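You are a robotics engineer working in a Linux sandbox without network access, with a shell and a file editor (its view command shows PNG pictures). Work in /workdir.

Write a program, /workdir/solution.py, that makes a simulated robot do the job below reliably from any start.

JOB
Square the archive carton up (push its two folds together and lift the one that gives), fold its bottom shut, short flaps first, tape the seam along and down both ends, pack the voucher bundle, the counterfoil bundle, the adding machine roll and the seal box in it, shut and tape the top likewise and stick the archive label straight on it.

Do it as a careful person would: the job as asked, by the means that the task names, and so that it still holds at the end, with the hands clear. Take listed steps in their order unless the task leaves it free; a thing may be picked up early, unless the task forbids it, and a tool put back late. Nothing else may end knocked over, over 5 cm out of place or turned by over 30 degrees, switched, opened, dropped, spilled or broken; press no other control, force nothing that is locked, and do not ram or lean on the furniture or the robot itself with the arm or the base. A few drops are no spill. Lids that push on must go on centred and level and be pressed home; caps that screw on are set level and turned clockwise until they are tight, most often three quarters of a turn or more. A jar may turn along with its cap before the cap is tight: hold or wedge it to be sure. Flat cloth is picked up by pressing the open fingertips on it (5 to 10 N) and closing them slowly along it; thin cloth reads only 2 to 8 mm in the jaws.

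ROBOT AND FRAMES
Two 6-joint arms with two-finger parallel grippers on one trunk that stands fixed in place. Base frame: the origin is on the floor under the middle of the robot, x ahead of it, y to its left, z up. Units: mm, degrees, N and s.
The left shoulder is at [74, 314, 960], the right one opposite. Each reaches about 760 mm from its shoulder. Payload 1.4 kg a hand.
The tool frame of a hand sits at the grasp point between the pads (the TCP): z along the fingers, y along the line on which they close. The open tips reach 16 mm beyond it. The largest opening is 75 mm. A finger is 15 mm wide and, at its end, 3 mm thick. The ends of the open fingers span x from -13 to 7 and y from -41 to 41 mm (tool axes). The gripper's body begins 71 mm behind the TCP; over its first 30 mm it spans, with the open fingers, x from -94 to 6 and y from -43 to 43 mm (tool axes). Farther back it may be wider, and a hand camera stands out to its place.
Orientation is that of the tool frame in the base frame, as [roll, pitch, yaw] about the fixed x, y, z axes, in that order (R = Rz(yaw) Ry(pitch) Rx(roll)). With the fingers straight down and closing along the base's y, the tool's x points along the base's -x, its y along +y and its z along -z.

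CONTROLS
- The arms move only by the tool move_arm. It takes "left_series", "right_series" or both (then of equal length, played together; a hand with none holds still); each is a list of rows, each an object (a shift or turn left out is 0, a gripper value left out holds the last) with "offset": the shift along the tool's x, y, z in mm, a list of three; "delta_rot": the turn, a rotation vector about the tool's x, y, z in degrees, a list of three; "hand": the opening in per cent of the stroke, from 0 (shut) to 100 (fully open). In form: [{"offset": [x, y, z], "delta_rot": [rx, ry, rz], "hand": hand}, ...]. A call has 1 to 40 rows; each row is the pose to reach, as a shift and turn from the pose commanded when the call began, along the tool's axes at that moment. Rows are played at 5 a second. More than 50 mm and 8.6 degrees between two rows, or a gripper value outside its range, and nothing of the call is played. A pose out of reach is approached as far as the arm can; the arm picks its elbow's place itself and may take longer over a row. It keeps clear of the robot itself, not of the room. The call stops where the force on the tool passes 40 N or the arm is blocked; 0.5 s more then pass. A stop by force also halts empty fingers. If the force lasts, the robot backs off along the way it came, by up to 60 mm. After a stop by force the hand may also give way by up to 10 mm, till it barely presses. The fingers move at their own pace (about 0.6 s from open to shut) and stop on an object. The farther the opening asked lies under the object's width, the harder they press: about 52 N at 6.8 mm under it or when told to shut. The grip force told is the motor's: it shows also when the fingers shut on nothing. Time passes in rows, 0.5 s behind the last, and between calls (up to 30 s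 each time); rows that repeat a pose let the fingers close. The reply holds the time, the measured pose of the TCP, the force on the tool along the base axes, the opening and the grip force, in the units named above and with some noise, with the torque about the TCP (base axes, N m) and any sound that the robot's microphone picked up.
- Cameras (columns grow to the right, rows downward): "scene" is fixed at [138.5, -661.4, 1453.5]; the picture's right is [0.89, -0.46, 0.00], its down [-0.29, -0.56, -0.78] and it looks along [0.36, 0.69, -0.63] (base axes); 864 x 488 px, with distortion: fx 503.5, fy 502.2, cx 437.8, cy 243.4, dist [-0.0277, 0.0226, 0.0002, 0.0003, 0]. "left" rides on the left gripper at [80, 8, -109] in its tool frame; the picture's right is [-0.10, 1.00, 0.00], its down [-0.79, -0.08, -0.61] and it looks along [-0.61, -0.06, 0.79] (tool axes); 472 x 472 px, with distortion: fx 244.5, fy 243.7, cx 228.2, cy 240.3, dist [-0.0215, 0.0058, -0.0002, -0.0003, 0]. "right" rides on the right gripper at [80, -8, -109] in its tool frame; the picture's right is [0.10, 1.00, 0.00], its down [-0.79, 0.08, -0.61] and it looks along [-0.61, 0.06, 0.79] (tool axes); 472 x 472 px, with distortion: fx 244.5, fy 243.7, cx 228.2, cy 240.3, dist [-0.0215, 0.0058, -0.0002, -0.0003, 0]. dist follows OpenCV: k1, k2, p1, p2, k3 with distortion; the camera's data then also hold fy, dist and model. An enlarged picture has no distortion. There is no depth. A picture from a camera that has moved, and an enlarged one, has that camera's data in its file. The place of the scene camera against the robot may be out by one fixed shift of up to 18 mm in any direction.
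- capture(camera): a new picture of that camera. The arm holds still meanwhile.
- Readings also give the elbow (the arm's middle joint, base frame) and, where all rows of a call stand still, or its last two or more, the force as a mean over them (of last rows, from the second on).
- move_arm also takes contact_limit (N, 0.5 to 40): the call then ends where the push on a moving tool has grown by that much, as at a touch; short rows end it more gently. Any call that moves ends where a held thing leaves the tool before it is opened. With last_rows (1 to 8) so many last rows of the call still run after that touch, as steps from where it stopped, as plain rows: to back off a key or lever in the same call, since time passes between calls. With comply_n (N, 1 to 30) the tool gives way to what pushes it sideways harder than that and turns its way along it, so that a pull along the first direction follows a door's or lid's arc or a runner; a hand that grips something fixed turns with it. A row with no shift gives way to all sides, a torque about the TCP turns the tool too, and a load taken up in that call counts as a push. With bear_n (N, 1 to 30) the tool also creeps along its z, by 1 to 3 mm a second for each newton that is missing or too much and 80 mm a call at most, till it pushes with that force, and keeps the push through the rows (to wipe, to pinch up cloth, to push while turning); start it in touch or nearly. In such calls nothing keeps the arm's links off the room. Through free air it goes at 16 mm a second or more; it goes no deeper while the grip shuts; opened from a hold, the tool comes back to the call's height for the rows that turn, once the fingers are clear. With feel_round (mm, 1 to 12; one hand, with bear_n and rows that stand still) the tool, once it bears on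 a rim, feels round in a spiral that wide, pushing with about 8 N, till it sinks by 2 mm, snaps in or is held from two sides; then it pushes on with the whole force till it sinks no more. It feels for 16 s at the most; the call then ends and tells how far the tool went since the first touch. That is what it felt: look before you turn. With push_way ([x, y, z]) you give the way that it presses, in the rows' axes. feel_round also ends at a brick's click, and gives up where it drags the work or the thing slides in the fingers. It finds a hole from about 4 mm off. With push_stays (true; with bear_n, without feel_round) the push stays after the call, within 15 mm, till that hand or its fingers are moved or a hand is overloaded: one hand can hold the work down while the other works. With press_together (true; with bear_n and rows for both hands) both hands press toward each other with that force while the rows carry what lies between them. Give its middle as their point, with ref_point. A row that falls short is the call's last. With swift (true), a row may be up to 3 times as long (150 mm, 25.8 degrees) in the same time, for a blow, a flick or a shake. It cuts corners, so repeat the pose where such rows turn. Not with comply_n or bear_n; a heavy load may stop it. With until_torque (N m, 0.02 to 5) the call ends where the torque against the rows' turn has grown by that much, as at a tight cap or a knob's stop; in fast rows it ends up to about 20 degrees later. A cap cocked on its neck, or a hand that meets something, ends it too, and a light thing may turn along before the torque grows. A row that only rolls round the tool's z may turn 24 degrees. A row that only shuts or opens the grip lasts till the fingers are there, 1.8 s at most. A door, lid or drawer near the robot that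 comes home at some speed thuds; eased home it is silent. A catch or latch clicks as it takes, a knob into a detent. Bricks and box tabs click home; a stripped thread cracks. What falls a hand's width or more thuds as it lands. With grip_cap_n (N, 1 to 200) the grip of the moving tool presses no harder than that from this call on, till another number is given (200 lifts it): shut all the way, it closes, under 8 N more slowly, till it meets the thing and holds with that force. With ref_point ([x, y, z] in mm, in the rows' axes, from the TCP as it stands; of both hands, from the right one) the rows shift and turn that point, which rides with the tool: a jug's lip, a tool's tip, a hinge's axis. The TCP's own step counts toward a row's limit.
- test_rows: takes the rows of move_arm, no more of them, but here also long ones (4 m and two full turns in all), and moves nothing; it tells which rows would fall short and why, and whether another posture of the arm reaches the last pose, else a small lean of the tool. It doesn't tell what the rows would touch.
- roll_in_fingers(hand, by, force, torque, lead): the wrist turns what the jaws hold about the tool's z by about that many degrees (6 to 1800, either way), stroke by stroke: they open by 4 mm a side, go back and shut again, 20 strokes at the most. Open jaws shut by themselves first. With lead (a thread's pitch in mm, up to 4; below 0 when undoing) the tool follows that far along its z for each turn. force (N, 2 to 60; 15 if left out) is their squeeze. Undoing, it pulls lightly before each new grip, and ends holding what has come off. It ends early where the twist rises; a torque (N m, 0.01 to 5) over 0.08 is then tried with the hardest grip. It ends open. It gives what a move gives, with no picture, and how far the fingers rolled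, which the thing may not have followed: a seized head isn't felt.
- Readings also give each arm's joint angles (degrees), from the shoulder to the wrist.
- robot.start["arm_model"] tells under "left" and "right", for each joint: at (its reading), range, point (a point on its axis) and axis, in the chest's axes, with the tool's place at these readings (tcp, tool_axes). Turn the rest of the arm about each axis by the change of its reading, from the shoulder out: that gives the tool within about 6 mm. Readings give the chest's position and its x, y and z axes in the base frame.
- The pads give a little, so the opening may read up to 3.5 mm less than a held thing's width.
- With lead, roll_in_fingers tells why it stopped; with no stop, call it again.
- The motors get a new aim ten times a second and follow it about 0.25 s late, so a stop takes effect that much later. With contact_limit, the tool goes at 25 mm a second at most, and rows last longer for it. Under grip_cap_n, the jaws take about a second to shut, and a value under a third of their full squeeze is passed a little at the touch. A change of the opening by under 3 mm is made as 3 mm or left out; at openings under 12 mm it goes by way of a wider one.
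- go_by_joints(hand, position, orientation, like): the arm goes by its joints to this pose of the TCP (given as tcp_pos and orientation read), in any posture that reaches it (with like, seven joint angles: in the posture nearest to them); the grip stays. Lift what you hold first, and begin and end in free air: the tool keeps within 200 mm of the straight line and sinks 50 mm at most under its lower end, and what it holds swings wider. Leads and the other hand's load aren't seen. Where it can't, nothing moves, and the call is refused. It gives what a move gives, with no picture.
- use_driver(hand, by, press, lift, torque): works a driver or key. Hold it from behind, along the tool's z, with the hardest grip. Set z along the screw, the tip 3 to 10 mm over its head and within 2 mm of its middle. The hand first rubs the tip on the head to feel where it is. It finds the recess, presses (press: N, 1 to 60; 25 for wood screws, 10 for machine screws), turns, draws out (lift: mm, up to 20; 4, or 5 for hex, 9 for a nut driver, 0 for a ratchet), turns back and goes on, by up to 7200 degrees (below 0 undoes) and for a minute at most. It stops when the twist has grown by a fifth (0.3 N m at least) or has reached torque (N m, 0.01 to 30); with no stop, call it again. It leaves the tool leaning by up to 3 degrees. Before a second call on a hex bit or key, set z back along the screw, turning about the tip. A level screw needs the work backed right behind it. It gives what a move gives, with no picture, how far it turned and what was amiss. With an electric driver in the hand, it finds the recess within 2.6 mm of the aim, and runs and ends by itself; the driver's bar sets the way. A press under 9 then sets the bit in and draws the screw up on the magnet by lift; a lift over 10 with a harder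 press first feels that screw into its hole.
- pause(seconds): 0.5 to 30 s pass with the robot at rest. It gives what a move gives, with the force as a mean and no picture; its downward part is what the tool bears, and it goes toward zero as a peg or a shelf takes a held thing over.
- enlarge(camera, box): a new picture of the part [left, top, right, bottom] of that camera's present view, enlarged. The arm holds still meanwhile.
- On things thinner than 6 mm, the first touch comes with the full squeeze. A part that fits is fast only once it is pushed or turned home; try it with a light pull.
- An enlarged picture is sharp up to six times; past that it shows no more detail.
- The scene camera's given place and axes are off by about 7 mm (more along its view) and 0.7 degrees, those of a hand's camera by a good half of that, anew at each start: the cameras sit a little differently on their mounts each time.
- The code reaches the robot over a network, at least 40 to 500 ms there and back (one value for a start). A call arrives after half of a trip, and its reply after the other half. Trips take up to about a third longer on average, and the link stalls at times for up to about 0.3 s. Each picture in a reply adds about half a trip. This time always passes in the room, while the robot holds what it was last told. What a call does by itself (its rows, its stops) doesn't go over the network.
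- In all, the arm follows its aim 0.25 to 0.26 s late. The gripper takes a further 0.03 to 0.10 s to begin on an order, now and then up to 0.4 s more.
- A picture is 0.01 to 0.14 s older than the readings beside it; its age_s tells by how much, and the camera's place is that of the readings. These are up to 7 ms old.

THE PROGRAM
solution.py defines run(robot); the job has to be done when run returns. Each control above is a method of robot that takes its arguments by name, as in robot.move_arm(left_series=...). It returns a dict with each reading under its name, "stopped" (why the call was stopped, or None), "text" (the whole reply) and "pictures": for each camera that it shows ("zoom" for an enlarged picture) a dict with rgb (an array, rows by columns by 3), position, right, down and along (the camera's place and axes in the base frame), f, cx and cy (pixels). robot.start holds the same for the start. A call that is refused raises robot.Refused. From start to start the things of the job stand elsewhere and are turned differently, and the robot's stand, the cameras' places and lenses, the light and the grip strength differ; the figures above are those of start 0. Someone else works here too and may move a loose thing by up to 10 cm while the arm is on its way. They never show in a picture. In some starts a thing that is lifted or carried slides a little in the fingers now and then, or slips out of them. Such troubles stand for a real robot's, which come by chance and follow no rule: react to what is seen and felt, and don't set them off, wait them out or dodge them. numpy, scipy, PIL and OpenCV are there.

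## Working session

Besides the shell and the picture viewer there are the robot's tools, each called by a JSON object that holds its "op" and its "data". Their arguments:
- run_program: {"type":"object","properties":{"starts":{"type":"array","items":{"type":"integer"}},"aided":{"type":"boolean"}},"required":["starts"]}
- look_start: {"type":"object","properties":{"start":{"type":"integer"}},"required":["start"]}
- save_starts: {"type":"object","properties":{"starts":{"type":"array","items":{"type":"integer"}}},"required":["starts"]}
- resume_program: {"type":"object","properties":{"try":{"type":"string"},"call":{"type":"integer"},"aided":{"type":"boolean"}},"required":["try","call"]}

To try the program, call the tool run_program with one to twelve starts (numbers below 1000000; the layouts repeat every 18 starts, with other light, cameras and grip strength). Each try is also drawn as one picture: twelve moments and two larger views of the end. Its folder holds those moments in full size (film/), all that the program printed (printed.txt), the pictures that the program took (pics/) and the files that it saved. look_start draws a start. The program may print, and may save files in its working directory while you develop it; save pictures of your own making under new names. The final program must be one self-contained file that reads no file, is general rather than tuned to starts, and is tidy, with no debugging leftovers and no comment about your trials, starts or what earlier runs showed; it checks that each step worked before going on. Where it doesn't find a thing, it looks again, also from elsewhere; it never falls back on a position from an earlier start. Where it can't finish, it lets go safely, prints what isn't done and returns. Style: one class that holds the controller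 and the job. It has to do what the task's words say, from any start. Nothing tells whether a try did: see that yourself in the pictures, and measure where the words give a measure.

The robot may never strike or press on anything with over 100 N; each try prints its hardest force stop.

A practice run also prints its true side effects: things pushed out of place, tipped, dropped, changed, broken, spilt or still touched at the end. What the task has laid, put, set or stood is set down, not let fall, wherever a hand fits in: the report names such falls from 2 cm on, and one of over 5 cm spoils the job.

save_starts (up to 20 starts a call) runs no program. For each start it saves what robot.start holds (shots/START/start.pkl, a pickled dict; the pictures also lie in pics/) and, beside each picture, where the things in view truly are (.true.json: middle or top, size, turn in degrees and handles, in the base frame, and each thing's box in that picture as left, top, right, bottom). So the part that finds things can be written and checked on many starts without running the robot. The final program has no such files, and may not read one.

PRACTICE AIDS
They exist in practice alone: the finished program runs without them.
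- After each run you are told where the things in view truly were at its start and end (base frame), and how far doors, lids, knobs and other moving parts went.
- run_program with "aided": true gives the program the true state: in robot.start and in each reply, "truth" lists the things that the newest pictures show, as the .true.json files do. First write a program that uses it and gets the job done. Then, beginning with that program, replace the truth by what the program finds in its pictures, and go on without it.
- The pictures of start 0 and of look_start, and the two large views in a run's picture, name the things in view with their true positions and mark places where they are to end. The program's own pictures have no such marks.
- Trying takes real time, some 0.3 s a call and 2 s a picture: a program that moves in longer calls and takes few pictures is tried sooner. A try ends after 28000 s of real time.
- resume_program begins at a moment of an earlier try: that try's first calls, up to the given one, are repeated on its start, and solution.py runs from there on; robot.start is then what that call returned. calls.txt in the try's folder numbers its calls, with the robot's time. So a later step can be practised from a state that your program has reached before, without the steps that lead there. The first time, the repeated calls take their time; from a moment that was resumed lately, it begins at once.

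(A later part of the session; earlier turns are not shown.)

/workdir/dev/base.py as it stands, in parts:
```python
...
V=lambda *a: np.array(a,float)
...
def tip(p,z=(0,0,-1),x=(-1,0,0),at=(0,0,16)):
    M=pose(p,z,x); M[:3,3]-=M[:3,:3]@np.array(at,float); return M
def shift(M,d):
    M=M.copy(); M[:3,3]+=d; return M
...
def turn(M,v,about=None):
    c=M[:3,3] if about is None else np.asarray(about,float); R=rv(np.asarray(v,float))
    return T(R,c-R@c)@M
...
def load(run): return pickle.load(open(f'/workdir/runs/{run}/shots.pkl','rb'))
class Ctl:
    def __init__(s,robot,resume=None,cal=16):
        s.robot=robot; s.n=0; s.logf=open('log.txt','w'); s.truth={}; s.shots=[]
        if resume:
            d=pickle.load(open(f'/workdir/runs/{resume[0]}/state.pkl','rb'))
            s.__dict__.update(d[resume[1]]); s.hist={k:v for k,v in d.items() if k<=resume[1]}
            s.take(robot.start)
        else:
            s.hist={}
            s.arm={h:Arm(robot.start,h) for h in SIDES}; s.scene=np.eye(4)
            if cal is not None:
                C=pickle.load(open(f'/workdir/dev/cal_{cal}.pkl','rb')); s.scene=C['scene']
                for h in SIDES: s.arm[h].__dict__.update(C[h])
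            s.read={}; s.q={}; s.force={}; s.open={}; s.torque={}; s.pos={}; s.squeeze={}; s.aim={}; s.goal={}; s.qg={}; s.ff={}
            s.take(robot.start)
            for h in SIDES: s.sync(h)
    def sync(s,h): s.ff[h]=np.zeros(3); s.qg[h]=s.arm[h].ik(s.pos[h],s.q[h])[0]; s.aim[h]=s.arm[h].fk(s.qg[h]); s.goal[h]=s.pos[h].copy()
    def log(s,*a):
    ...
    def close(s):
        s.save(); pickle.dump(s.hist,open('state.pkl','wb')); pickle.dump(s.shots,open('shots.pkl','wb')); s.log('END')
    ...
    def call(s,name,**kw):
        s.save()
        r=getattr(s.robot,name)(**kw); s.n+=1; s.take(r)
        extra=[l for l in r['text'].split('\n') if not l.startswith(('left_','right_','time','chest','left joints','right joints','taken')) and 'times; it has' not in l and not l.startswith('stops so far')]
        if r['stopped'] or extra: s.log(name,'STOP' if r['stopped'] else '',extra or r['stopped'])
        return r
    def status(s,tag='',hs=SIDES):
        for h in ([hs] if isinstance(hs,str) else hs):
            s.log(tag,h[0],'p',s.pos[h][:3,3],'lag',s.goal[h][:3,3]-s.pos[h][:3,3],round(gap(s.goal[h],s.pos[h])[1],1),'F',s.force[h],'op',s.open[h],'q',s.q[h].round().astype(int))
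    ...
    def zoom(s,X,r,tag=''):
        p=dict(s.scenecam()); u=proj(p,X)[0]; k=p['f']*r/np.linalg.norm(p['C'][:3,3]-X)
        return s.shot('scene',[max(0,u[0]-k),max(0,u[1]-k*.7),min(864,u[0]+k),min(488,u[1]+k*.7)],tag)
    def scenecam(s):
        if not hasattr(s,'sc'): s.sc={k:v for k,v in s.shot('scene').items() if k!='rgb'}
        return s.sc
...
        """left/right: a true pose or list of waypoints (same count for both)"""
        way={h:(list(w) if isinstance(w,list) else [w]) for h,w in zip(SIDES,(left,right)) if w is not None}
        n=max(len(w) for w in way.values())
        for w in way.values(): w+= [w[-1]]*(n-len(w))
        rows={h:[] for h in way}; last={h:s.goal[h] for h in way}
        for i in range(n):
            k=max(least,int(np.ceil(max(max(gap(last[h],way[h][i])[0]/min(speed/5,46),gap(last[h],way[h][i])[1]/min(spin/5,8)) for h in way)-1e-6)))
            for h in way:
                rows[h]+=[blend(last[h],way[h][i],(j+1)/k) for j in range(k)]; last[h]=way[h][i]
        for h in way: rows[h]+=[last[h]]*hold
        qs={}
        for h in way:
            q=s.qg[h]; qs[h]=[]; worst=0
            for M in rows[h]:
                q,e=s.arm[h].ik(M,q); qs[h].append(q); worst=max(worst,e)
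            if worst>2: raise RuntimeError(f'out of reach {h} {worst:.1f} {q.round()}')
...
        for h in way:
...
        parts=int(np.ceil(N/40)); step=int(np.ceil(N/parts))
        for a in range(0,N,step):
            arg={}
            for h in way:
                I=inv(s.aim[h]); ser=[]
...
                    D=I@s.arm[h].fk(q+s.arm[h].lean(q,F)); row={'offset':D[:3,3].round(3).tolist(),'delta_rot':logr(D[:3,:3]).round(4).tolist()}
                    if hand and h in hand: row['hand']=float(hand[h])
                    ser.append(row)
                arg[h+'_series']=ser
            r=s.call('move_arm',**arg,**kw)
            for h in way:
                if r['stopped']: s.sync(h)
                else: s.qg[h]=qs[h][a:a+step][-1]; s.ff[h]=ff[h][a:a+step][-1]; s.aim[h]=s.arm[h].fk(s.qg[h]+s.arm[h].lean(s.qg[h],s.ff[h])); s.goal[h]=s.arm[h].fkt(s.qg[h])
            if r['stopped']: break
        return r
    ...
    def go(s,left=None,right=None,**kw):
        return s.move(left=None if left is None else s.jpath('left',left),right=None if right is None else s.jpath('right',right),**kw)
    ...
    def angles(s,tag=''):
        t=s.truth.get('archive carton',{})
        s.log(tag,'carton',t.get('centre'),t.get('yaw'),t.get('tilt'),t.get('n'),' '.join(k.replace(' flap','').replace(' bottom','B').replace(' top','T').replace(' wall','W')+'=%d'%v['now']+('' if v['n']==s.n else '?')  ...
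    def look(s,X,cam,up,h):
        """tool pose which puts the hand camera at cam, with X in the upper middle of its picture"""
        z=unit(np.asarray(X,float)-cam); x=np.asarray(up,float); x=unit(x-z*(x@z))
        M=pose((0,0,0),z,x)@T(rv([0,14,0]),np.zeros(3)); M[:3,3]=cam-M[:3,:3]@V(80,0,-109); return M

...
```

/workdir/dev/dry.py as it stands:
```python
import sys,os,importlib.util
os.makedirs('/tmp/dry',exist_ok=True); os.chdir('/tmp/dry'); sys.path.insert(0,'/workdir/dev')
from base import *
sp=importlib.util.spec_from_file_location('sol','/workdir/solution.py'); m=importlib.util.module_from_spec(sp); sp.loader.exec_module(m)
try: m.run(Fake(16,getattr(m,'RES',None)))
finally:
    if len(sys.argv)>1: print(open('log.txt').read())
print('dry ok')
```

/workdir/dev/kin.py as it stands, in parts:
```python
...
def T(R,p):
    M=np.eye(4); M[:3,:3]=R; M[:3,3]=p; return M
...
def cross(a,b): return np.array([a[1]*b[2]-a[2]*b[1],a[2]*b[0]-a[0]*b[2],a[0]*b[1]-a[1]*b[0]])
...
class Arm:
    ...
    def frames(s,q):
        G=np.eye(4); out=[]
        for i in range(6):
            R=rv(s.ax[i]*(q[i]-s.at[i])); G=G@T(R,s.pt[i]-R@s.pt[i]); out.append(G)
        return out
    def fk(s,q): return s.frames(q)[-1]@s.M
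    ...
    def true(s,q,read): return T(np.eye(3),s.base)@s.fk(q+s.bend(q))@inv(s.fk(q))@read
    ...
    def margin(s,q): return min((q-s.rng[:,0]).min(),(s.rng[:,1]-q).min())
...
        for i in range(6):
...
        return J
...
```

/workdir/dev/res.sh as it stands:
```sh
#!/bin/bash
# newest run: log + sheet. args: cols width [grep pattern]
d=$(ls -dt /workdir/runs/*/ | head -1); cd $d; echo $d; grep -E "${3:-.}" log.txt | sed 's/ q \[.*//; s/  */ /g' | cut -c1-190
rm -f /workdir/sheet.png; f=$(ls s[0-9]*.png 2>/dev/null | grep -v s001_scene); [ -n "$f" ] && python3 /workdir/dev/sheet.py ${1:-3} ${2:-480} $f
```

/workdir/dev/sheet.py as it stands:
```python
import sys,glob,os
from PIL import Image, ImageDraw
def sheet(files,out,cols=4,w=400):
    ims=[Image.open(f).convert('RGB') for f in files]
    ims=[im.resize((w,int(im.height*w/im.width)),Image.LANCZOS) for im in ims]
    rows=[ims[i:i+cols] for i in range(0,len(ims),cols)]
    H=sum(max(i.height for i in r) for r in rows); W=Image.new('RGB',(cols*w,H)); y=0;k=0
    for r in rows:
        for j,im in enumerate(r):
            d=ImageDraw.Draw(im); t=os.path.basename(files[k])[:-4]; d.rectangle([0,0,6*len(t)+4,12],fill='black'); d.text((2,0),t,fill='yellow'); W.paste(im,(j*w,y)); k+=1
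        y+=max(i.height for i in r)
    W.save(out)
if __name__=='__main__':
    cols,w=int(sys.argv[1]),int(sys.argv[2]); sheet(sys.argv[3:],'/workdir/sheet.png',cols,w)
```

```bash
cd /workdir; cat dev/vis.py; python3 -c "
import json
d=json.load(open('shots/16/pics/000_scene.true.json')) if __import__('os').path.exists('shots/16/pics/000_scene.true.json') else None
import glob; print(glob.glob('shots/16/*'),glob.glob('shots/16/pics/*'))
for t in (d if isinstance(d,list) else d.get('things',[])):
    if 'carton' in t['name']: print(t)
"
```

```text
import numpy as np, cv2
from kin import *
from scipy.ndimage import map_coordinates
def unit(v):
    v=np.asarray(v,float); return v/np.linalg.norm(v)
def camT(p):
    R=np.c_[p['right'],p['down'],p['along']]; u,_,vt=np.linalg.svd(R); return T(u@vt,p['position'])
def proj(p,X):
    C=p['C']; Y=(np.asarray(X,float).reshape(-1,3)-C[:3,3])@C[:3,:3]; z=np.maximum(Y[:,2],1e-3); x=np.clip(Y[:,0]/z,-3,3); y=np.clip(Y[:,1]/z,-3,3)
    k1,k2,p1,p2,_=p.get('dist',np.zeros(5)); r=x*x+y*y; g=1+k1*r+k2*r*r
    return np.c_[p['cx']+p['f']*(x*g+2*p1*x*y+p2*(r+2*x*x)),p['cy']+p.get('fy',p['f'])*(y*g+p1*(r+2*y*y)+2*p2*x*y)]
def rays(p,uv):
    K=np.array([[p['f'],0,p['cx']],[0,p.get('fy',p['f']),p['cy']],[0,0,1.]])
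    n=cv2.undistortPoints(np.asarray(uv,float).reshape(-1,1,2),K,np.asarray(p.get('dist',np.zeros(5)),float)).reshape(-1,2)
    d=np.c_[n,np.ones(len(n))]@p['C'][:3,:3].T; return d/np.linalg.norm(d,axis=1)[:,None]
def onz(p,uv,z):
    d=rays(p,uv); o=p['C'][:3,3]; return o+d*((z-o[2])/d[:,2])[:,None]
def tri(obs):
    A=np.zeros((3,3)); b=np.zeros(3)
    for p,uv in obs:
        d=rays(p,uv)[0]; P=np.eye(3)-np.outer(d,d); A+=P; b+=P@p['C'][:3,3]
    X=np.linalg.solve(A,b); return X,[np.linalg.norm(proj(p,X)[0]-uv).round(1) for p,uv in obs]
def ortho(p,O,U,V,res=1.):
    """picture of the plane patch O + a U + b V"""
    nu,nv=int(np.linalg.norm(U)/res),int(np.linalg.norm(V)/res)
    a,b=np.meshgrid(np.arange(nu)*res,np.arange(nv)*res)
    X=np.asarray(O,float)+a[...,None]*unit(U)+b[...,None]*unit(V); uv=proj(p,X).reshape(nv,nu,2).astype(np.float32)
    return cv2.remap(p['rgb'],uv[...,0],uv[...,1],cv2.INTER_CUBIC)
def draw(p,polys,k=2,closed=True,col=(255,0,255)):
    im=cv2.resize(p['rgb'],None,fx=k,fy=k,interpolation=cv2.INTER_CUBIC)
    for P_ in polys:
        P_=np.asarray(P_,float).reshape(-1,3)
        X=np.concatenate([np.linspace(P_[i],P_[(i+1)%len(P_)],30) for i in range(len(P_))]); ok=((X-p['C'][:3,3])@p['C'][:3,2])>20
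        for u in proj(p,X)[ok]:
            if abs(u).max()<2000: cv2.circle(im,(int(round(u[0]*k+(k-1)/2)),int(round(u[1]*k+(k-1)/2))),1 if len(P_)>1 else 3,col,-1)
    return im
def show(ims,cols=2,out='/workdir/sheet.png',w=None):
    if w: ims=[cv2.resize(i,(w,int(i.shape[0]*w/i.shape[1])),interpolation=cv2.INTER_AREA) for i in ims]
    H=max(i.shape[0] for i in ims); W=max(i.shape[1] for i in ims)
    ims=[np.pad(i,((0,H-i.shape[0]),(0,W-i.shape[1]),(0,0))) for i in ims]
    while len(ims)%cols: ims.append(ims[0]*0)
    cv2.imwrite(out,np.vstack([np.hstack(ims[i:i+cols]) for i in range(0,len(ims),cols)])[:,:,::-1])
def fit_edges(views,model,x,sig,ranges=(8,4,2.5),step=6):
    """model(x): array n,2,3 of segments with the bright side on the left seen from above"""
    x=np.array(x,float); x0=x.copy(); S0=model(x); ts=[(i,t) for i,s in enumerate(S0) for t in np.linspace(.1,.9,max(2,int(np.linalg.norm(s[1]-s[0])/step)))]
    I=np.array([a for a,_ in ts]); t=np.array([b for _,b in ts])[:,None]
    def pts(x,dt=0): S=model(x); return S[I,0]*(1-t-dt)+S[I,1]*(t+dt)
    for rg in ranges:
        obs=[]
        for p in views:
            g=cv2.GaussianBlur(p['rgb'].astype(np.float32).mean(2),(0,0),.7); u=proj(p,pts(x)); d=proj(p,pts(x,.01))-u; d/=np.linalg.norm(d,axis=1)[:,None]+1e-9; n=np.c_[d[:,1],-d[:,0]]
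            ok=(u[:,0]>10)&(u[:,0]<g.shape[1]-10)&(u[:,1]>10)&(u[:,1]<(g.shape[0]-10 if p['cam']=='scene' else 210))
            k=np.arange(-rg,rg+.01,.25); q=u[:,None]+n[:,None]*k[None,:,None]
            pr=map_coordinates(g,[q[...,1],q[...,0]],order=1); gr=np.gradient(pr,axis=1)*4; gr=cv2.GaussianBlur(gr,(9,1),2); b=gr.argmax(1); ok&=(gr.max(1)>10)&(b>0)&(b<len(k)-1)
            obs.append((ok,u+n*k[b][:,None],n))
        def res(x):
            X=pts(x); return np.concatenate([((proj(p,X)-e)*n).sum(1)[ok] for p,(ok,e,n) in zip(views,obs)])
        for it in range(4):
            r=res(x); w=1/(1+(r/(rg/4))**2); J=np.array([(res(x+1e-3*e)-r)/1e-3 for e in np.eye(len(x))]).T
            x=x-np.linalg.solve((J*w[:,None]).T@J+np.diag(1/np.array(sig)**2),J.T@(w*r)+(x-x0)/np.array(sig)**2)
    return x,len(r),np.median(abs(r))
def grid(p,M,u,v,w,ur,vr,res=.4,step=20):
    """ortho picture in frame M: axes u, v (indices), third coordinate w; with a labelled grid"""
    k=3-u-v; O=np.zeros(3); O[u]=ur[0]; O[v]=vr[0]; O[k]=w
    im=ortho(p,M[:3,:3]@O+M[:3,3],M[:3,u]*(ur[1]-ur[0]),M[:3,v]*(vr[1]-vr[0]),res)
    im=(255*(im/255.)**.7).astype(np.uint8); ov=im.copy()
    su,sv=np.sign(ur[1]-ur[0]),np.sign(vr[1]-vr[0])
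    for a in range(-1000,1300,step):
        x=int((a-ur[0])*su/res); y=int((a-vr[0])*sv/res)
        cv2.line(ov,(x,0),(x,9999),(0,255,255),1); cv2.line(ov,(0,y),(9999,y),(0,255,255),1)
    im=cv2.addWeighted(im,.75,ov,.25,0)
    for a in range(-1000,1300,step):
        x=int((a-ur[0])*su/res); y=int((a-vr[0])*sv/res)
        cv2.putText(im,str(a),(x+2,11),0,.38,(255,255,0),1); cv2.putText(im,str(a),(0,y-2),0,.38,(255,255,0),1)
    return im
['shots/16/start.pkl', 'shots/16/pics'] ['shots/16/pics/000_scene.png', 'shots/16/pics/000_left.json', 'shots/16/pics/000_left.png', 'shots/16/pics/000_scene.json', 'shots/16/pics/000_scene.true.json', 'shots/16/pics/000_right.true.json', 'shots/16/pics/000_right.png', 'shots/16/pics/000_left.true.json', 'shots/16/pics/000_right.json']
{'name': 'archive carton', 'centre': [480.0, -10.0, 752.0], 'size': [220.0, 91.0, 4.0], 'yaw': -90.0, 'tilt': 0, 'foot_top_z': [750.0, 753.0]}
{'name': 'archive carton inside', 'top': [440.0, -10.0, 828.0], 'size': [208.0, 138.0], 'yaw': -90.0}
{'name': 'archive carton right bottom flap', 'centre': [400.0, -195.0, 754.0], 'handles': [[370.0, -171.0, 754.0]], 'moves': 'turns', 'axis': [0.0, 1.0, -0.03], 'pivot': [438.0, -195.0, 754.0], 'now': -0.0, 'shut_open': [90.0, 0.0]}
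{'name': 'archive carton back bottom flap', 'centre': [396.0, -160.0, 761.0], 'handles': [[366.0, -196.0, 761.0]], 'moves': 'turns', 'axis': [0.0, -1.0, 0.0], 'pivot': [434.0, -160.0, 761.0], 'now': 0.0, 'shut_open': [90.0, 0.0], 'box': [446, 220, 575, 302]}
{'name': 'archive carton back wall', 'centre': [480.0, -160.0, 761.0], 'moves': 'turns', 'axis': [-1.0, 0.0, 0.0], 'pivot': [480.0, -270.0, 759.0], 'now': 178.0, 'shut_open': [90.0, 0.0], 'box': [423, 178, 557, 265]}
```

```bash
cd /workdir; python3 - <<'E'
import re
s=open('dev/kin.py').read()
if 'def jac' not in s:
    s+='''    def jac(s,q,at=(0,0,0)):
        G=s.frames(q); F=G[-1]@s.M; P=F[:3,:3]@np.array(at,float)+F[:3,3]; J=np.zeros((6,6))
        for i in range(6):
            a=G[i][:3,:3]@s.ax[i]; J[:3,i]=cross(a,P-G[i][:3,:3]@s.pt[i]-G[i][:3,3])/1000; J[3:,i]=a
        return J
    def lean(s,q,F):
        """extra joint angles that make the fingertips push with F"""
        return GIVE*(s.jac(q,(0,0,12))[:3].T@F)
GIVE=np.degrees(1/np.array([80,80,80,12,10.5,10]))
'''
    open('dev/kin.py','w').write(s)
s=open('dev/base.py').read()
s=s.replace("def move(s,left=None,right=None,speed=200,spin=40,hand=None,hold=0,**kw):","def move(s,left=None,right=None,speed=200,spin=40,hand=None,hold=0,push=None,least=1,**kw):")
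s=s.replace("k=max(1,int(np.ceil(max(","k=max(least,int(np.ceil(max(")
s=s.replace("""        N=len(rows[h]); parts""","""        N=len(rows[h]); ff={}
        for h in way:
            F0=s.ff[h]; F1=np.array(push[h],float) if push and h in push else (F0 if push is not False else np.zeros(3))
            ff[h]=[F0+(F1-F0)*min(1,(i+1)/max(1,N-hold)) for i in range(N)]
        parts""")
s=s.replace("""                for q in qs[h][a:a+step]:
                    D=I@s.arm[h].fk(q);""","""                for q,F in zip(qs[h][a:a+step],ff[h][a:a+step]):
                    D=I@s.arm[h].fk(q+s.arm[h].lean(q,F));""")
s=s.replace("else: s.qg[h]=qs[h][a:a+step][-1]; s.aim[h]=s.arm[h].fk(s.qg[h]);","else: s.qg[h]=qs[h][a:a+step][-1]; s.ff[h]=ff[h][a:a+step][-1]; s.aim[h]=s.arm[h].fk(s.qg[h]+s.arm[h].lean(s.qg[h],s.ff[h]));")
s=s.replace("def sync(s,h): s.qg[h]","def sync(s,h): s.ff[h]=np.zeros(3); s.qg[h]")
s=s.replace("s.goal={}; s.qg={}","s.goal={}; s.qg={}; s.ff={}")
open('dev/base.py','w').write(s)
E
cat > solution.py <<'E'
import sys
sys.path.insert(0,'/workdir/dev')
from base import *
def run(robot):
    c=Ctl(robot)
    try:
        c.scenecam()
        def R(p,t=15,o=.15): return turn(tip(p,(o,0,-1),(-.4,1,0),(7,0,14)),(-t,0,0),p)
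        def L(p,t=32): return turn(tip(p,(0.1,0,-1),(-1,0,0),(3,10,15)),(-t,0,0),p)
        c.go(left=L((480,115,900)),right=R((480,-282,900)),hand={'left':20/.75,'right':0})
        c.move(left=L((480,115,770)),right=R((480,-282,770))); c.status()
        c.move(left=L((480,115,750)),right=R((480,-282,751)))
        c.move(left=L((480,102,750)),right=R((480,-272,751)),speed=25,push={'left':(0,-4,-1),'right':(0,4,0)},hold=3); c.status(); c.angles()
        c.move(right=R((480,-270,785),17),speed=25); c.status(); c.angles()
        c.zoom(V(480,100,760),80,'A')
        for F in (7,10,13,16,20,24):
            c.move(left=c.goal['left'],right=c.goal['right'],push={'left':(0,-F,-1),'right':(0,F,-F*.08)},least=5,hold=2); c.status(F); c.angles()
            if c.truth['left wall']['now']>6: break
        c.zoom(V(480,-90,790),330,'end'); c.angles()
    finally: c.close()
E
python3 dev/dry.py
```

```text
Traceback (most recent call last):
  File "/workdir/dev/dry.py", line 5, in <module>
    try: m.run(Fake(16,getattr(m,'RES',None)))
         ~~~~~^^^^^^^^^^^^^^^^^^^^^^^^^^^^^^^^
  File "/workdir/solution.py", line 18, in run
    if c.truth['left wall']['now']>6: break
       ~~~~~~~^^^^^^^^^^^^^
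KeyError: 'left wall'
```

```bash
cd /workdir; python3 - <<'E'
s=open('dev/base.py').read()
s=s.replace("    def look(s,X","    def now(s,k): return s.truth.get(k,{}).get('now',0)\n    def look(s,X")
open('dev/base.py','w').write(s)
E
sed -i "s/c.truth\['left wall'\]\['now'\]/c.now('left wall')/" solution.py; python3 dev/dry.py
```

```text
dry ok
```

{"op": "run_program", "data": {"starts": [16], "aided": true}}

```text
start 16: the program ran to its end; ended at 26 s after 14 calls; force stops 0; side effects: archive carton is still touched; archive carton back is still touched; picture: runs/012_start16/film.png
truly, at the start (base frame, mm): archive carton middle [480.0, -10.0, 752.0], turned -90.0 degrees; voucher bundle middle [394.0, 282.0, 776.0], turned -99.0 degrees; archive carton inside top [440.0, -10.0, 828.0], turned -90.0 degrees; counterfoil bundle middle [590.0, 251.0, 774.0], turned -99.0 degrees; adding machine roll middle [499.0, 310.0, 781.0], turned -99.0 degrees; seal box middle [485.0, 223.0, 777.0], turned -99.0 degrees; archive label middle [413.0, -400.0, 837.0], turned -90.0 degrees; label feeder middle [439.0, -400.0, 799.0], turned -90.0 degrees; tape board middle [495.0, -470.0, 764.0], turned -90.0 degrees; red tape gun middle [559.0, -472.0, 791.0], turned -90.0 degrees; archive carton right bottom flap middle [400.0, -195.0, 754.0], turned to -0.0 degrees (shut 90.0, open 0.0); archive carton back bottom flap middle [396.0, -160.0, 761.0], turned to 0.0 degrees (shut 90.0, open 0.0); goods board middle [495.0, 266.0, 764.0], turned -99.0 degrees; archive carton back wall middle [480.0, -160.0, 761.0], turned to 178.0 degrees (shut 90.0, open 0.0)
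truly, at the end (base frame, mm): archive carton middle [479.0, -6.0, 752.0], turned -90.0 degrees; voucher bundle middle [394.0, 282.0, 776.0], turned -99.0 degrees; archive carton inside top [440.0, -6.0, 828.0], turned -90.0 degrees; counterfoil bundle middle [590.0, 251.0, 774.0], turned -99.0 degrees; seal box middle [485.0, 223.0, 777.0], turned -99.0 degrees; archive label middle [413.0, -400.0, 837.0], turned -90.0 degrees; archive carton left wall middle [479.0, 32.0, 775.0], turned to 14.8 degrees (shut 90.0, open 0.0); archive carton left top flap middle [559.0, 32.0, 775.0], turned to -0.0 degrees (shut 90.0, open 0.0); archive carton left bottom flap middle [399.0, 33.0, 775.0], turned to -0.0 degrees (shut 90.0, open 0.0); archive carton right bottom flap middle [399.0, -188.0, 771.0], turned to -0.0 degrees (shut 90.0, open 0.0); archive carton back wall middle [479.0, -151.0, 794.0], turned to 165.2 degrees (shut 90.0, open 0.0); archive carton front top flap middle [563.0, -6.0, 752.0], turned to 0.0 degrees (shut 90.0, open 0.0); archive carton front bottom flap middle [395.0, -5.0, 752.0], turned to 0.0 degrees (shut 90.0, open 0.0); label feeder middle [439.0, -400.0, 799.0], turned -90.0 degrees; archive carton back bottom flap middle [395.0, -150.0, 794.0], turned to -0.0 degrees (shut 90.0, open 0.0); archive carton back top flap middle [563.0, -151.0, 794.0], turned to -0.0 degrees (shut 90.0, open 0.0)
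truly, parts that move: archive carton right bottom flap turns from 90 (shut) to 0 (open) degrees: -0 at the start, -0 to -0 on the way, -0 at the end; archive carton back bottom flap turns from 90 (shut) to 0 (open) degrees: 0 at the start, 0 to 0 on the way, -0 at the end; archive carton back wall turns from 90 (shut) to 0 (open) degrees: 178 at the start, 165.2 to 178 on the way, 165.2 at the end; archive carton left wall turns from 90 (shut) to 0 (open) degrees: 2 at the start, 2 to 14.8 on the way, 14.8 at the end; archive carton left bottom flap turns from 90 (shut) to 0 (open) degrees: 0 at the start, 0 to 0 on the way, -0 at the end; archive carton left top flap turns from 90 (shut) to 0 (open) degrees: 0 at the start, 0 to 0 on the way, -0 at the end; archive carton back top flap turns from 90 (shut) to 0 (open) degrees: 0 at the start, 0 to 0 on the way, -0 at the end; archive carton front top flap turns from 90 (shut) to 0 (open) degrees: 0 at the start, 0 to 0 on the way, 0 at the end
```

```bash
cd /workdir; dev/res.sh 2 600
```

```text
/workdir/runs/012_start16/
[3 t=6] l p [483.6 114.7 788.4] lag [-2.1 -0.1 -0.2] 0.3 F [-1.1 -0.2 0.5] op 20.1
[3 t=6] r p [ 479.1 -284.1 787.5] lag [ 1.4 -0.5 -2.1] 0.4 F [-0.1 -0.2 0.7] op 0.0
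[5 t=9] l p [480.9 99.6 771.1] lag [ 0.6 2. -2.9] 1.2 F [0.3 3.8 1.7] op 20.4
[5 t=9] r p [ 480.2 -269.1 768.5] lag [ 0.3 -5.5 -2. ] 1.6 F [-1.2 -3.5 1.2] op 0.0
[5 t=9] carton [480.0, -5.0, 752.0] -90.0 0 5 backB=0 backT=0? backW=178 frontB=0 frontT=0 leftB=0 leftT=0 leftW=2 rightB=0
[6 t=11] l p [480.9 99.5 771.1] lag [ 0.5 2.1 -2.9] 1.2 F [0.7 4. 2.4] op 20.4
[6 t=11] r p [ 478.6 -266.7 796.9] lag [ 1.8 -5.3 3.6] 1.0 F [ 0.4 -3.6 -1.5] op 0.0
[6 t=11] carton [479.0, -5.0, 760.0] -90.0 4 6 backB=0 backT=0? backW=178 frontB=0 frontT=0 leftB=0 leftT=0 leftW=2 rightB=0
[8 t=14] 7 l p [480.9 98.2 771.7] lag [ 0.6 3.4 -3.5] 1.0 F [1.1 6.4 1.1] op 20.7
[8 t=14] 7 r p [ 478.8 -265.9 798. ] lag [ 1.6 -6.2 2.5] 1.4 F [-0.6 -5.9 -0.2] op 0.0
[8 t=14] carton [479.0, -5.0, 760.0] -90.0 5 8 backB=0 backT=0? backW=178 frontB=0 frontT=0 leftB=0 leftT=0 leftW=2 rightB=0
[9 t=17] 10 l p [481. 97.2 771.7] lag [ 0.5 4.4 -3.5] 1.1 F [-1.3 8.9 1.3] op 20.7
[9 t=17] 10 r p [ 479.1 -264.8 798.9] lag [ 1.4 -7.3 1.6] 1.6 F [-0.9 -8.7 0.5] op 0.0
[9 t=17] carton [480.0, -5.0, 761.0] -90.0 5 9 backB=0 backT=0? backW=178 frontB=0 frontT=0 leftB=0 leftT=0 leftW=2 rightB=0
[10 t=19] 13 l p [480.8 96. 772.2] lag [ 0.7 5.6 -4. ] 1.3 F [-1.4 11.9 0.6] op 21.1
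[10 t=19] 13 r p [ 478.6 -263.6 799. ] lag [ 1.9 -8.4 1.5] 1.7 F [ 1. -11.9 0.5] op 0.0
[10 t=19] carton [479.0, -5.0, 761.0] -90.0 5 10 backB=0 backT=0? backW=178 frontB=0 frontT=0 leftB=0 leftT=0 leftW=2 rightB=0
[11 t=21] 16 l p [480.8 94.8 772.5] lag [ 0.7 6.8 -4.3] 1.3 F [-1.1 14.5 1.2] op 21.4
[11 t=21] 16 r p [ 478.7 -262.5 800.1] lag [ 1.7 -9.6 0.4] 2.0 F [ 0.6 -14.5 1.2] op 0.0
[11 t=21] carton [479.0, -5.0, 761.0] -90.0 5 11 backB=0 backT=0? backW=178 frontB=0 frontT=0 leftB=0 leftT=0 leftW=2 rightB=0
[12 t=23] 20 l p [480.9 93.2 772.8] lag [ 0.5 8.4 -4.6] 1.6 F [-0.5 17.8 1.7] op 21.4
[12 t=23] 20 r p [ 477.9 -261.3 798.6] lag [ 2.5 -10.8 1.9] 2.2 F [ 1.8 -17.6 1.3] op 0.0
[12 t=23] carton [479.0, -5.0, 761.0] -90.0 5 12 backB=0 backT=0? backW=178 frontB=0 frontT=0 leftB=0 leftT=0 leftW=2 rightB=0
[13 t=26] 24 l p [481. 91.5 773.2] lag [ 0.4 10.1 -5. ] 1.5 F [ 0.8 21.9 2.3] op 21.8
[13 t=26] 24 r p [ 478. -257.8 801.9] lag [ 2.4 -14.3 -1.4] 2.9 F [ 0.9 -20.7 2.9] op 0.0
[13 t=26] carton [479.0, -6.0, 752.0] -90.0 0 13 backB=0 backT=0? backW=165 frontB=0 frontT=0 leftB=0 leftT=0 leftW=14 rightB=0
[14 t=26] carton [479.0, -6.0, 752.0] -90.0 0 14 backB=0 backT=0? backW=165 frontB=0 frontT=0 leftB=0 leftT=0 leftW=14 rightB=0
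[14 t=26] END
```

View /workdir/sheet.png

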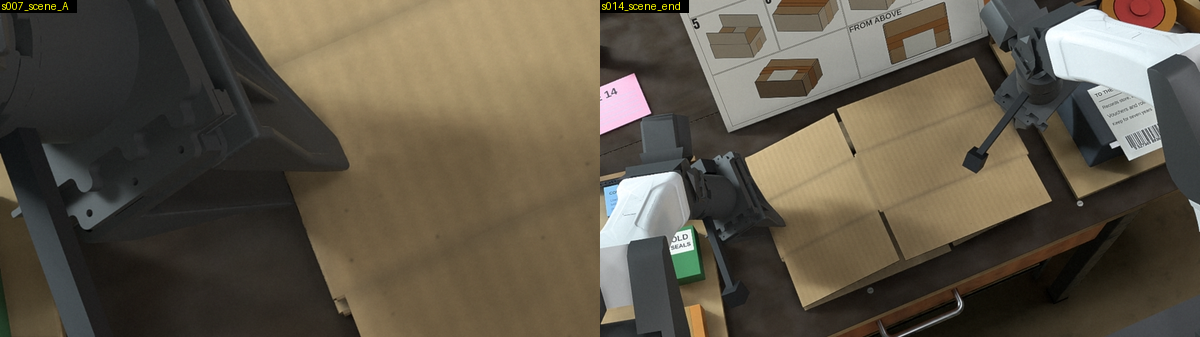

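```bash
cd /workdir
cat > solution.py <<'E'
import sys
sys.path.insert(0,'/workdir/dev')
from base import *
RES=('012_start16',14)
def run(robot):
    c=Ctl(robot,RES)
    try:
        def R(p,t=15,o=.15): return turn(tip(p,(o,0,-1),(-.4,1,0),(7,0,14)),(-t,0,0),p)
        def L(p,t=32,w=10): return turn(tip(p,(0.1,0,-1),(-1,0,0),(3,w,15)),(-t,0,0),p)
        def arc(a):
            t=np.interp(a,[14,45,90,130],[17,10,5,5]); r=np.radians(a)
            return R((480,-116-153*np.cos(r)-3*np.sin(r),752+152*np.sin(r)-np.interp(a,[14,45,90],[4,10,18])),t,.15+a/500)
        c.move(left=L((480,102,750)),right=arc(15),push={'left':(0,-5,-1),'right':(0,5,0)},least=5); c.status(); c.angles()
        c.move(left=L((480,102,750)),right=arc(22),push={'left':(0,-3,-1),'right':(0,3,-1)},least=5); c.status(); c.angles()
        c.move(left=L((480,108,750),32,3),hand={'left':0},least=4,push={'left':(0,-2,-1)}); c.status(); c.angles()
        last=22
        for a in (35,50,70,90):
            c.move(right=[arc(x) for x in np.linspace(last,a,4)[1:]],speed=60,push={'right':(0,2 if a<60 else 0,0)}); last=a; c.status(a,'right'); c.angles()
        c.zoom(V(480,-90,790),330,'90')
        c.move(right=shift(c.goal['right'],(0,-60,0)),speed=60); c.angles('back')
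        c.call('pause',seconds=5); c.angles()
        for a in (105,118):
            c.move(right=arc(a),speed=80,hold=5); c.status(a); c.angles()
            c.move(right=arc(80)@np.eye(4),speed=80); c.angles('back')
        c.call('pause',seconds=20); c.angles()
        c.zoom(V(480,-90,790),330,'end')
    finally: c.close()
E
python3 dev/dry.py
```

```text
dry ok
```

{"op": "resume_program", "data": {"try": "012_start16", "call": 14, "aided": true}}

```text
start 16: the program ran to its end; ended at 80 s after 16 calls; force stops 0; side effects: archive carton left is still touched; picture: runs/013_start16/film.png
truly, at the start (base frame, mm): archive carton middle [480.0, -10.0, 752.0], turned -90.0 degrees; voucher bundle middle [394.0, 282.0, 776.0], turned -99.0 degrees; archive carton inside top [440.0, -10.0, 828.0], turned -90.0 degrees; counterfoil bundle middle [590.0, 251.0, 774.0], turned -99.0 degrees; adding machine roll middle [499.0, 310.0, 781.0], turned -99.0 degrees; seal box middle [485.0, 223.0, 777.0], turned -99.0 degrees; archive label middle [413.0, -400.0, 837.0], turned -90.0 degrees; label feeder middle [439.0, -400.0, 799.0], turned -90.0 degrees; tape board middle [495.0, -470.0, 764.0], turned -90.0 degrees; red tape gun middle [559.0, -472.0, 791.0], turned -90.0 degrees; archive carton right bottom flap middle [400.0, -195.0, 754.0], turned to -0.0 degrees (shut 90.0, open 0.0); archive carton back bottom flap middle [396.0, -160.0, 761.0], turned to 0.0 degrees (shut 90.0, open 0.0); goods board middle [495.0, 266.0, 764.0], turned -99.0 degrees; archive carton back wall middle [480.0, -160.0, 761.0], turned to 178.0 degrees (shut 90.0, open 0.0)
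truly, at the end (base frame, mm): archive carton middle [478.0, -13.0, 752.0], turned -90.0 degrees; voucher bundle middle [394.0, 282.0, 776.0], turned -99.0 degrees; archive carton inside top [439.0, -13.0, 828.0], turned -90.0 degrees; counterfoil bundle middle [590.0, 251.0, 774.0], turned -99.0 degrees; seal box middle [485.0, 223.0, 777.0], turned -99.0 degrees; archive label middle [413.0, -400.0, 837.0], turned -90.0 degrees; archive carton left wall middle [478.0, 22.0, 758.0], turned to 2.0 degrees (shut 90.0, open 0.0); archive carton left top flap middle [558.0, 22.0, 758.0], turned to 0.0 degrees (shut 90.0, open 0.0); archive carton left bottom flap middle [398.0, 22.0, 758.0], turned to 0.0 degrees (shut 90.0, open 0.0); archive carton back wall middle [478.0, -163.0, 761.0], turned to 178.0 degrees (shut 90.0, open 0.0); archive carton front top flap middle [562.0, -13.0, 752.0], turned to 0.0 degrees (shut 90.0, open 0.0); archive carton front bottom flap middle [394.0, -13.0, 752.0], turned to 0.0 degrees (shut 90.0, open 0.0); goods board middle [495.0, 266.0, 764.0], turned -99.0 degrees; archive carton back bottom flap middle [395.0, -163.0, 761.0], turned to 0.1 degrees (shut 90.0, open 0.0); archive carton back top flap middle [562.0, -163.0, 761.0], turned to 0.1 degrees (shut 90.0, open 0.0); stationery drawer middle [464.0, -50.0, 637.0], slid to 0.0 (shut 0.0, open 270.0)
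truly, parts that move: archive carton right bottom flap turns from 90 (shut) to 0 (open) degrees: -0 at the start, -0.1 to -0 on the way, -0.1 at the end; archive carton back bottom flap turns from 90 (shut) to 0 (open) degrees: 0 at the start, 0 to 0.1 on the way, 0.1 at the end; archive carton back wall turns from 90 (shut) to 0 (open) degrees: 178 at the start, 165.2 to 178 on the way, 178 at the end; archive carton left wall turns from 90 (shut) to 0 (open) degrees: 2 at the start, 2 to 14.8 on the way, 2 at the end; archive carton left bottom flap turns from 90 (shut) to 0 (open) degrees: 0 at the start, 0 to 0 on the way, 0 at the end; archive carton left top flap turns from 90 (shut) to 0 (open) degrees: 0 at the start, 0 to 0 on the way, 0 at the end; archive carton back top flap turns from 90 (shut) to 0 (open) degrees: 0 at the start, 0 to 0.1 on the way, 0.1 at the end; archive carton front top flap turns from 90 (shut) to 0 (open) degrees: 0 at the start, 0 to 0 on the way, 0 at the end
```

```bash
cd /workdir; dev/res.sh 2 600
```

```text
/workdir/runs/013_start16/
[15 t=28] l p [480.8 98.5 770.9] lag [ 0.6 3.1 -2.7] 0.8 F [0.5 4.7 2.9] op 20.4
[15 t=28] r p [ 479.5 -265.3 800.2] lag [ 0.5 -1.4 2.5] 0.6 F [ 2. -4.6 0. ] op 0.0
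[15 t=28] carton [480.0, -6.0, 756.0] -90.0 2 15 backB=0 backT=0? backW=171 frontB=0 frontT=0 leftB=0 leftT=0 leftW=8 rightB=0
[16 t=30] l p [481.1 99.5 770.8] lag [ 0.4 2.1 -2.6] 0.5 F [0.1 2.5 2.5] op 20.4
[16 t=30] r p [ 477.6 -264.5 814. ] lag [2.3 3. 4.8] 1.2 F [-1. -3.7 -0.6] op 0.0
[16 t=30] carton [479.0, -6.0, 761.0] -90.0 5 16 backB=0 backT=0? backW=173 frontB=0 frontT=0 leftB=0 leftT=0 leftW=6 rightB=0
[17 t=32] l p [483.1 103.1 770.6] lag [-1.6 10.4 -6. ] 1.9 F [ 0.1 -1. 1.1] op 0.0
[17 t=32] r p [ 476.3 -248.9 813.6] lag [ 3.5 -12.6 5.2] 2.8 F [ 0.2 -0.5 0. ] op 0.0
[17 t=32] carton [479.0, -13.0, 752.0] -90.0 0 17 backB=0 backT=0 backW=178 frontB=0 frontT=0 leftB=0 leftT=0 leftW=2 rightB=0
[18 t=33] 35 r p [ 479.2 -237.2 844.9] lag [ 0.2 -9.2 1.5] 1.9 F [-0.9 -0.3 -1.1] op 0.0
[18 t=33] carton [479.0, -13.0, 752.0] -90.0 0 18 backB=0 backT=0 backW=178 frontB=0 frontT=0 leftB=0 leftT=0 leftW=2 rightB=0
[19 t=35] 50 r p [ 479. -211.5 870.8] lag [ 0. -9.2 1.8] 2.0 F [ 0.2 -0.5 -2.2] op 0.0
[19 t=35] carton [479.0, -13.0, 752.0] -90.0 0 19 backB=0 backT=0 backW=178 frontB=0 frontT=0 leftB=0 leftT=0 leftW=2 rightB=0
[20 t=37] 70 r p [ 477.5 -176.5 892.6] lag [1. 0.7 2.7] 0.5 F [-1.4 -0.9 -0.6] op 0.0
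[20 t=37] carton [479.0, -13.0, 752.0] -90.0 0 20 backB=0 backT=0? backW=178 frontB=0 frontT=0 leftB=0 leftT=0 leftW=2 rightB=0
[21 t=39] 90 r p [ 478.1 -125.6 901.8] lag [-0.1 1.3 -1.2] 0.1 F [1. 0.9 0.6] op 0.0
[21 t=39] carton [479.0, -13.0, 752.0] -90.0 0 21 backB=0 backT=0 backW=178 frontB=0 frontT=0 leftB=0 leftT=0 leftW=2 rightB=0?
[23 t=42] back carton [478.0, -13.0, 752.0] -90.0 0 23 backB=0 backT=0? backW=178 frontB=0 frontT=0 leftB=0 leftT=0 leftW=2 rightB=0
[24 t=48] carton [478.0, -13.0, 752.0] -90.0 0 24 backB=0 backT=0? backW=178 frontB=0 frontT=0 leftB=0 leftT=0 leftW=2 rightB=0
[25 t=51] 105 l p [482.5 103.8 770.2] lag [-1. 9.7 -5.6] 2.0 F [0.2 0.2 1.3] op 0.0
[25 t=51] 105 r p [476.9 -83.7 896.7] lag [ 0.7 -1. -1.4] 0.2 F [-1. -0.4 -0.1] op 0.0
[25 t=51] carton [478.0, -13.0, 752.0] -90.0 0 25 backB=0 backT=0 backW=178 frontB=0 frontT=0 leftB=0 leftT=0 leftW=2 rightB=0?
[26 t=53] back carton [478.0, -13.0, 752.0] -90.0 0 26 backB=0 backT=0 backW=178 frontB=0 frontT=0 leftB=0 leftT=0 leftW=2 rightB=0?
[27 t=56] 118 l p [482.3 104. 770. ] lag [-0.8 9.5 -5.5] 2.0 F [0.5 0.1 0.9] op 0.0
[27 t=56] 118 r p [475.2 -52.1 884.3] lag [ 2.1 -0.1 -1.6] 0.1 F [-1.1 -0.6 -0.1] op 0.0
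[27 t=56] carton [478.0, -13.0, 752.0] -90.0 0 27 backB=0 backT=0 backW=178 frontB=0 frontT=0 leftB=0 leftT=0 leftW=2 rightB=0?
[28 t=58] back carton [478.0, -13.0, 752.0] -90.0 0 28 backB=0 backT=0 backW=178 frontB=0 frontT=0 leftB=0 leftT=0 leftW=2 rightB=0?
[29 t=79] carton [478.0, -13.0, 752.0] -90.0 0 29 backB=0 backT=0 backW=178 frontB=0 frontT=0 leftB=0 leftT=0 leftW=2 rightB=0?
[30 t=79] END
```

View /workdir/sheet.png

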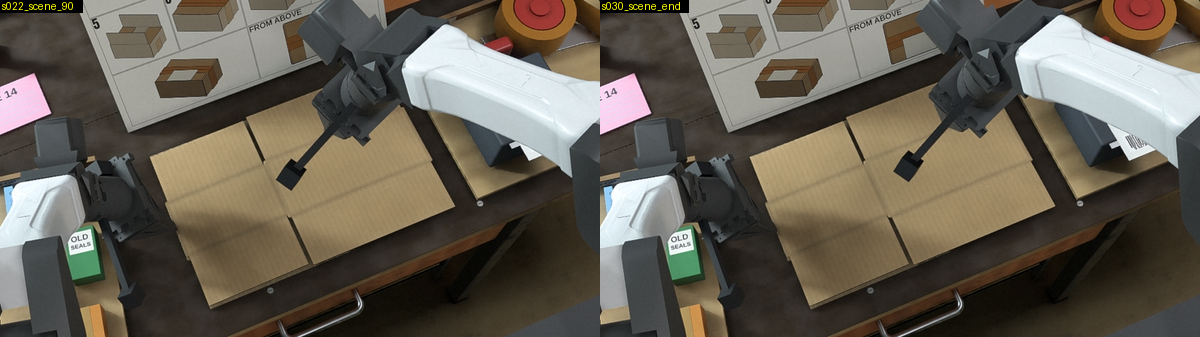

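```bash
cd /workdir; cat > solution.py <<'E'
import sys
sys.path.insert(0,'/workdir/dev')
from base import *
def run(robot):
    c=Ctl(robot)
    try:
        c.scenecam()
        def R(p,t=15,o=.15): return turn(tip(p,(o,0,-1),(-.4,1,0),(7,0,14)),(-t,0,0),p)
        def L(p,t=30,w=3): return turn(tip(p,(0.1,0,-1),(-1,0,0),(3,w,15)),(-t,0,0),p)
        def arc(a):
            t=np.interp(a,[14,45,90,130],[17,10,5,5]); r=np.radians(a)
            return R((480,-116-153*np.cos(r)-3*np.sin(r),752+152*np.sin(r)-np.interp(a,[14,45,90],[4,10,18])),t,.15+a/500)
        c.go(left=L((480,120,900)),right=R((480,-282,900)),hand={'left':0,'right':0})
        c.move(left=L((480,120,770)),right=R((480,-282,770)))
        c.move(left=L((480,120,750)),right=R((480,-282,751)))
        c.move(left=L((480,107,750)),right=R((480,-272,751)),speed=25,push={'left':(0,-5,-1),'right':(0,5,0)},hold=3); c.status(); c.angles()
        c.move(right=R((480,-270,785),17),speed=25)
        for F in (12,16,20,24,28,32):
            c.move(left=c.goal['left'],right=c.goal['right'],push={'left':(0,-F,-1),'right':(0,F,-F*.08)},least=4); c.status(F); c.angles()
            if c.now('left wall')>6: break
        last=14
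        for a,F,e in ((25,14,15),(40,9,22),(60,5,30),(90,2,0)):
            e=np.radians(e)
            c.move(left=c.goal['left'],right=[arc(x) for x in np.linspace(last,a,4)[1:]],speed=60,push={'left':(0,-F*np.cos(e),-1),'right':(0,F*np.cos(e),-F*np.sin(e))}); last=a; c.status(a); c.angles()
        c.zoom(V(480,-90,790),330,'90')
        for a in (80,70,60,50):
            c.move(right=arc(a),speed=60,push=False); c.status(a,'right'); c.angles('back')
        c.call('pause',seconds=5); c.angles()
        c.zoom(V(480,-90,790),330,'end')
    finally: c.close()
E
python3 dev/dry.py
```

```text
dry ok
```

{"op": "run_program", "data": {"starts": [16], "aided": true}}

```text
start 16: the program ran to its end; ended at 38 s after 20 calls; force stops 0; side effects: archive carton back is still touched; archive carton left is still touched; picture: runs/014_start16/film.png
truly, at the start (base frame, mm): archive carton middle [480.0, -10.0, 752.0], turned -90.0 degrees; voucher bundle middle [394.0, 282.0, 776.0], turned -99.0 degrees; archive carton inside top [440.0, -10.0, 828.0], turned -90.0 degrees; counterfoil bundle middle [590.0, 251.0, 774.0], turned -99.0 degrees; adding machine roll middle [499.0, 310.0, 781.0], turned -99.0 degrees; seal box middle [485.0, 223.0, 777.0], turned -99.0 degrees; archive label middle [413.0, -400.0, 837.0], turned -90.0 degrees; label feeder middle [439.0, -400.0, 799.0], turned -90.0 degrees; tape board middle [495.0, -470.0, 764.0], turned -90.0 degrees; red tape gun middle [559.0, -472.0, 791.0], turned -90.0 degrees; archive carton right bottom flap middle [400.0, -195.0, 754.0], turned to -0.0 degrees (shut 90.0, open 0.0); archive carton back bottom flap middle [396.0, -160.0, 761.0], turned to 0.0 degrees (shut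 90.0, open 0.0); goods board middle [495.0, 266.0, 764.0], turned -99.0 degrees; archive carton back wall middle [480.0, -160.0, 761.0], turned to 178.0 degrees (shut 90.0, open 0.0)
truly, at the end (base frame, mm): archive carton middle [480.0, -5.0, 752.0], turned -90.0 degrees; voucher bundle middle [394.0, 282.0, 776.0], turned -99.0 degrees; archive carton inside top [440.0, -6.0, 828.0], turned -90.0 degrees; counterfoil bundle middle [590.0, 251.0, 774.0], turned -99.0 degrees; seal box middle [485.0, 223.0, 777.0], turned -99.0 degrees; archive label middle [413.0, -400.0, 837.0], turned -90.0 degrees; archive carton left wall middle [479.0, 55.0, 810.0], turned to 46.9 degrees (shut 90.0, open 0.0); archive carton left top flap middle [559.0, 55.0, 810.0], turned to -0.0 degrees (shut 90.0, open 0.0); archive carton left bottom flap middle [399.0, 54.0, 810.0], turned to -0.0 degrees (shut 90.0, open 0.0); archive carton back wall middle [480.0, -108.0, 865.0], turned to 133.1 degrees (shut 90.0, open 0.0); archive carton right bottom flap middle [401.0, -168.0, 807.0], turned to -0.0 degrees (shut 90.0, open 0.0); archive carton right top flap middle [561.0, -167.0, 807.0], turned to -0.0 degrees (shut 90.0, open 0.0); archive carton back bottom flap middle [396.0, -108.0, 865.0], turned to -0.0 degrees (shut 90.0, open 0.0); archive carton back top flap middle [564.0, -107.0, 865.0], turned to -0.0 degrees (shut 90.0, open 0.0); archive carton front top flap middle [563.0, -5.0, 752.0], turned to 0.3 degrees (shut 90.0, open 0.0); archive carton front bottom flap middle [396.0, -6.0, 752.0], turned to 0.0 degrees (shut 90.0, open 0.0)
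truly, parts that move: archive carton right bottom flap turns from 90 (shut) to 0 (open) degrees: -0 at the start, -0 to -0 on the way, -0 at the end; archive carton back bottom flap turns from 90 (shut) to 0 (open) degrees: 0 at the start, 0 to 0 on the way, -0 at the end; archive carton back wall turns from 90 (shut) to 0 (open) degrees: 178 at the start, 88.4 to 178 on the way, 133.1 at the end; archive carton left wall turns from 90 (shut) to 0 (open) degrees: 2 at the start, 2 to 91.6 on the way, 46.9 at the end; archive carton left bottom flap turns from 90 (shut) to 0 (open) degrees: 0 at the start, 0 to 0 on the way, -0 at the end; archive carton left top flap turns from 90 (shut) to 0 (open) degrees: 0 at the start, 0 to 0 on the way, -0 at the end; archive carton back top flap turns from 90 (shut) to 0 (open) degrees: 0 at the start, 0 to 0 on the way, -0 at the end; archive carton front top flap turns from 90 (shut) to 0 (open) degrees: 0 at the start, 0 to 0.3 on the way, 0.3 at the end
```

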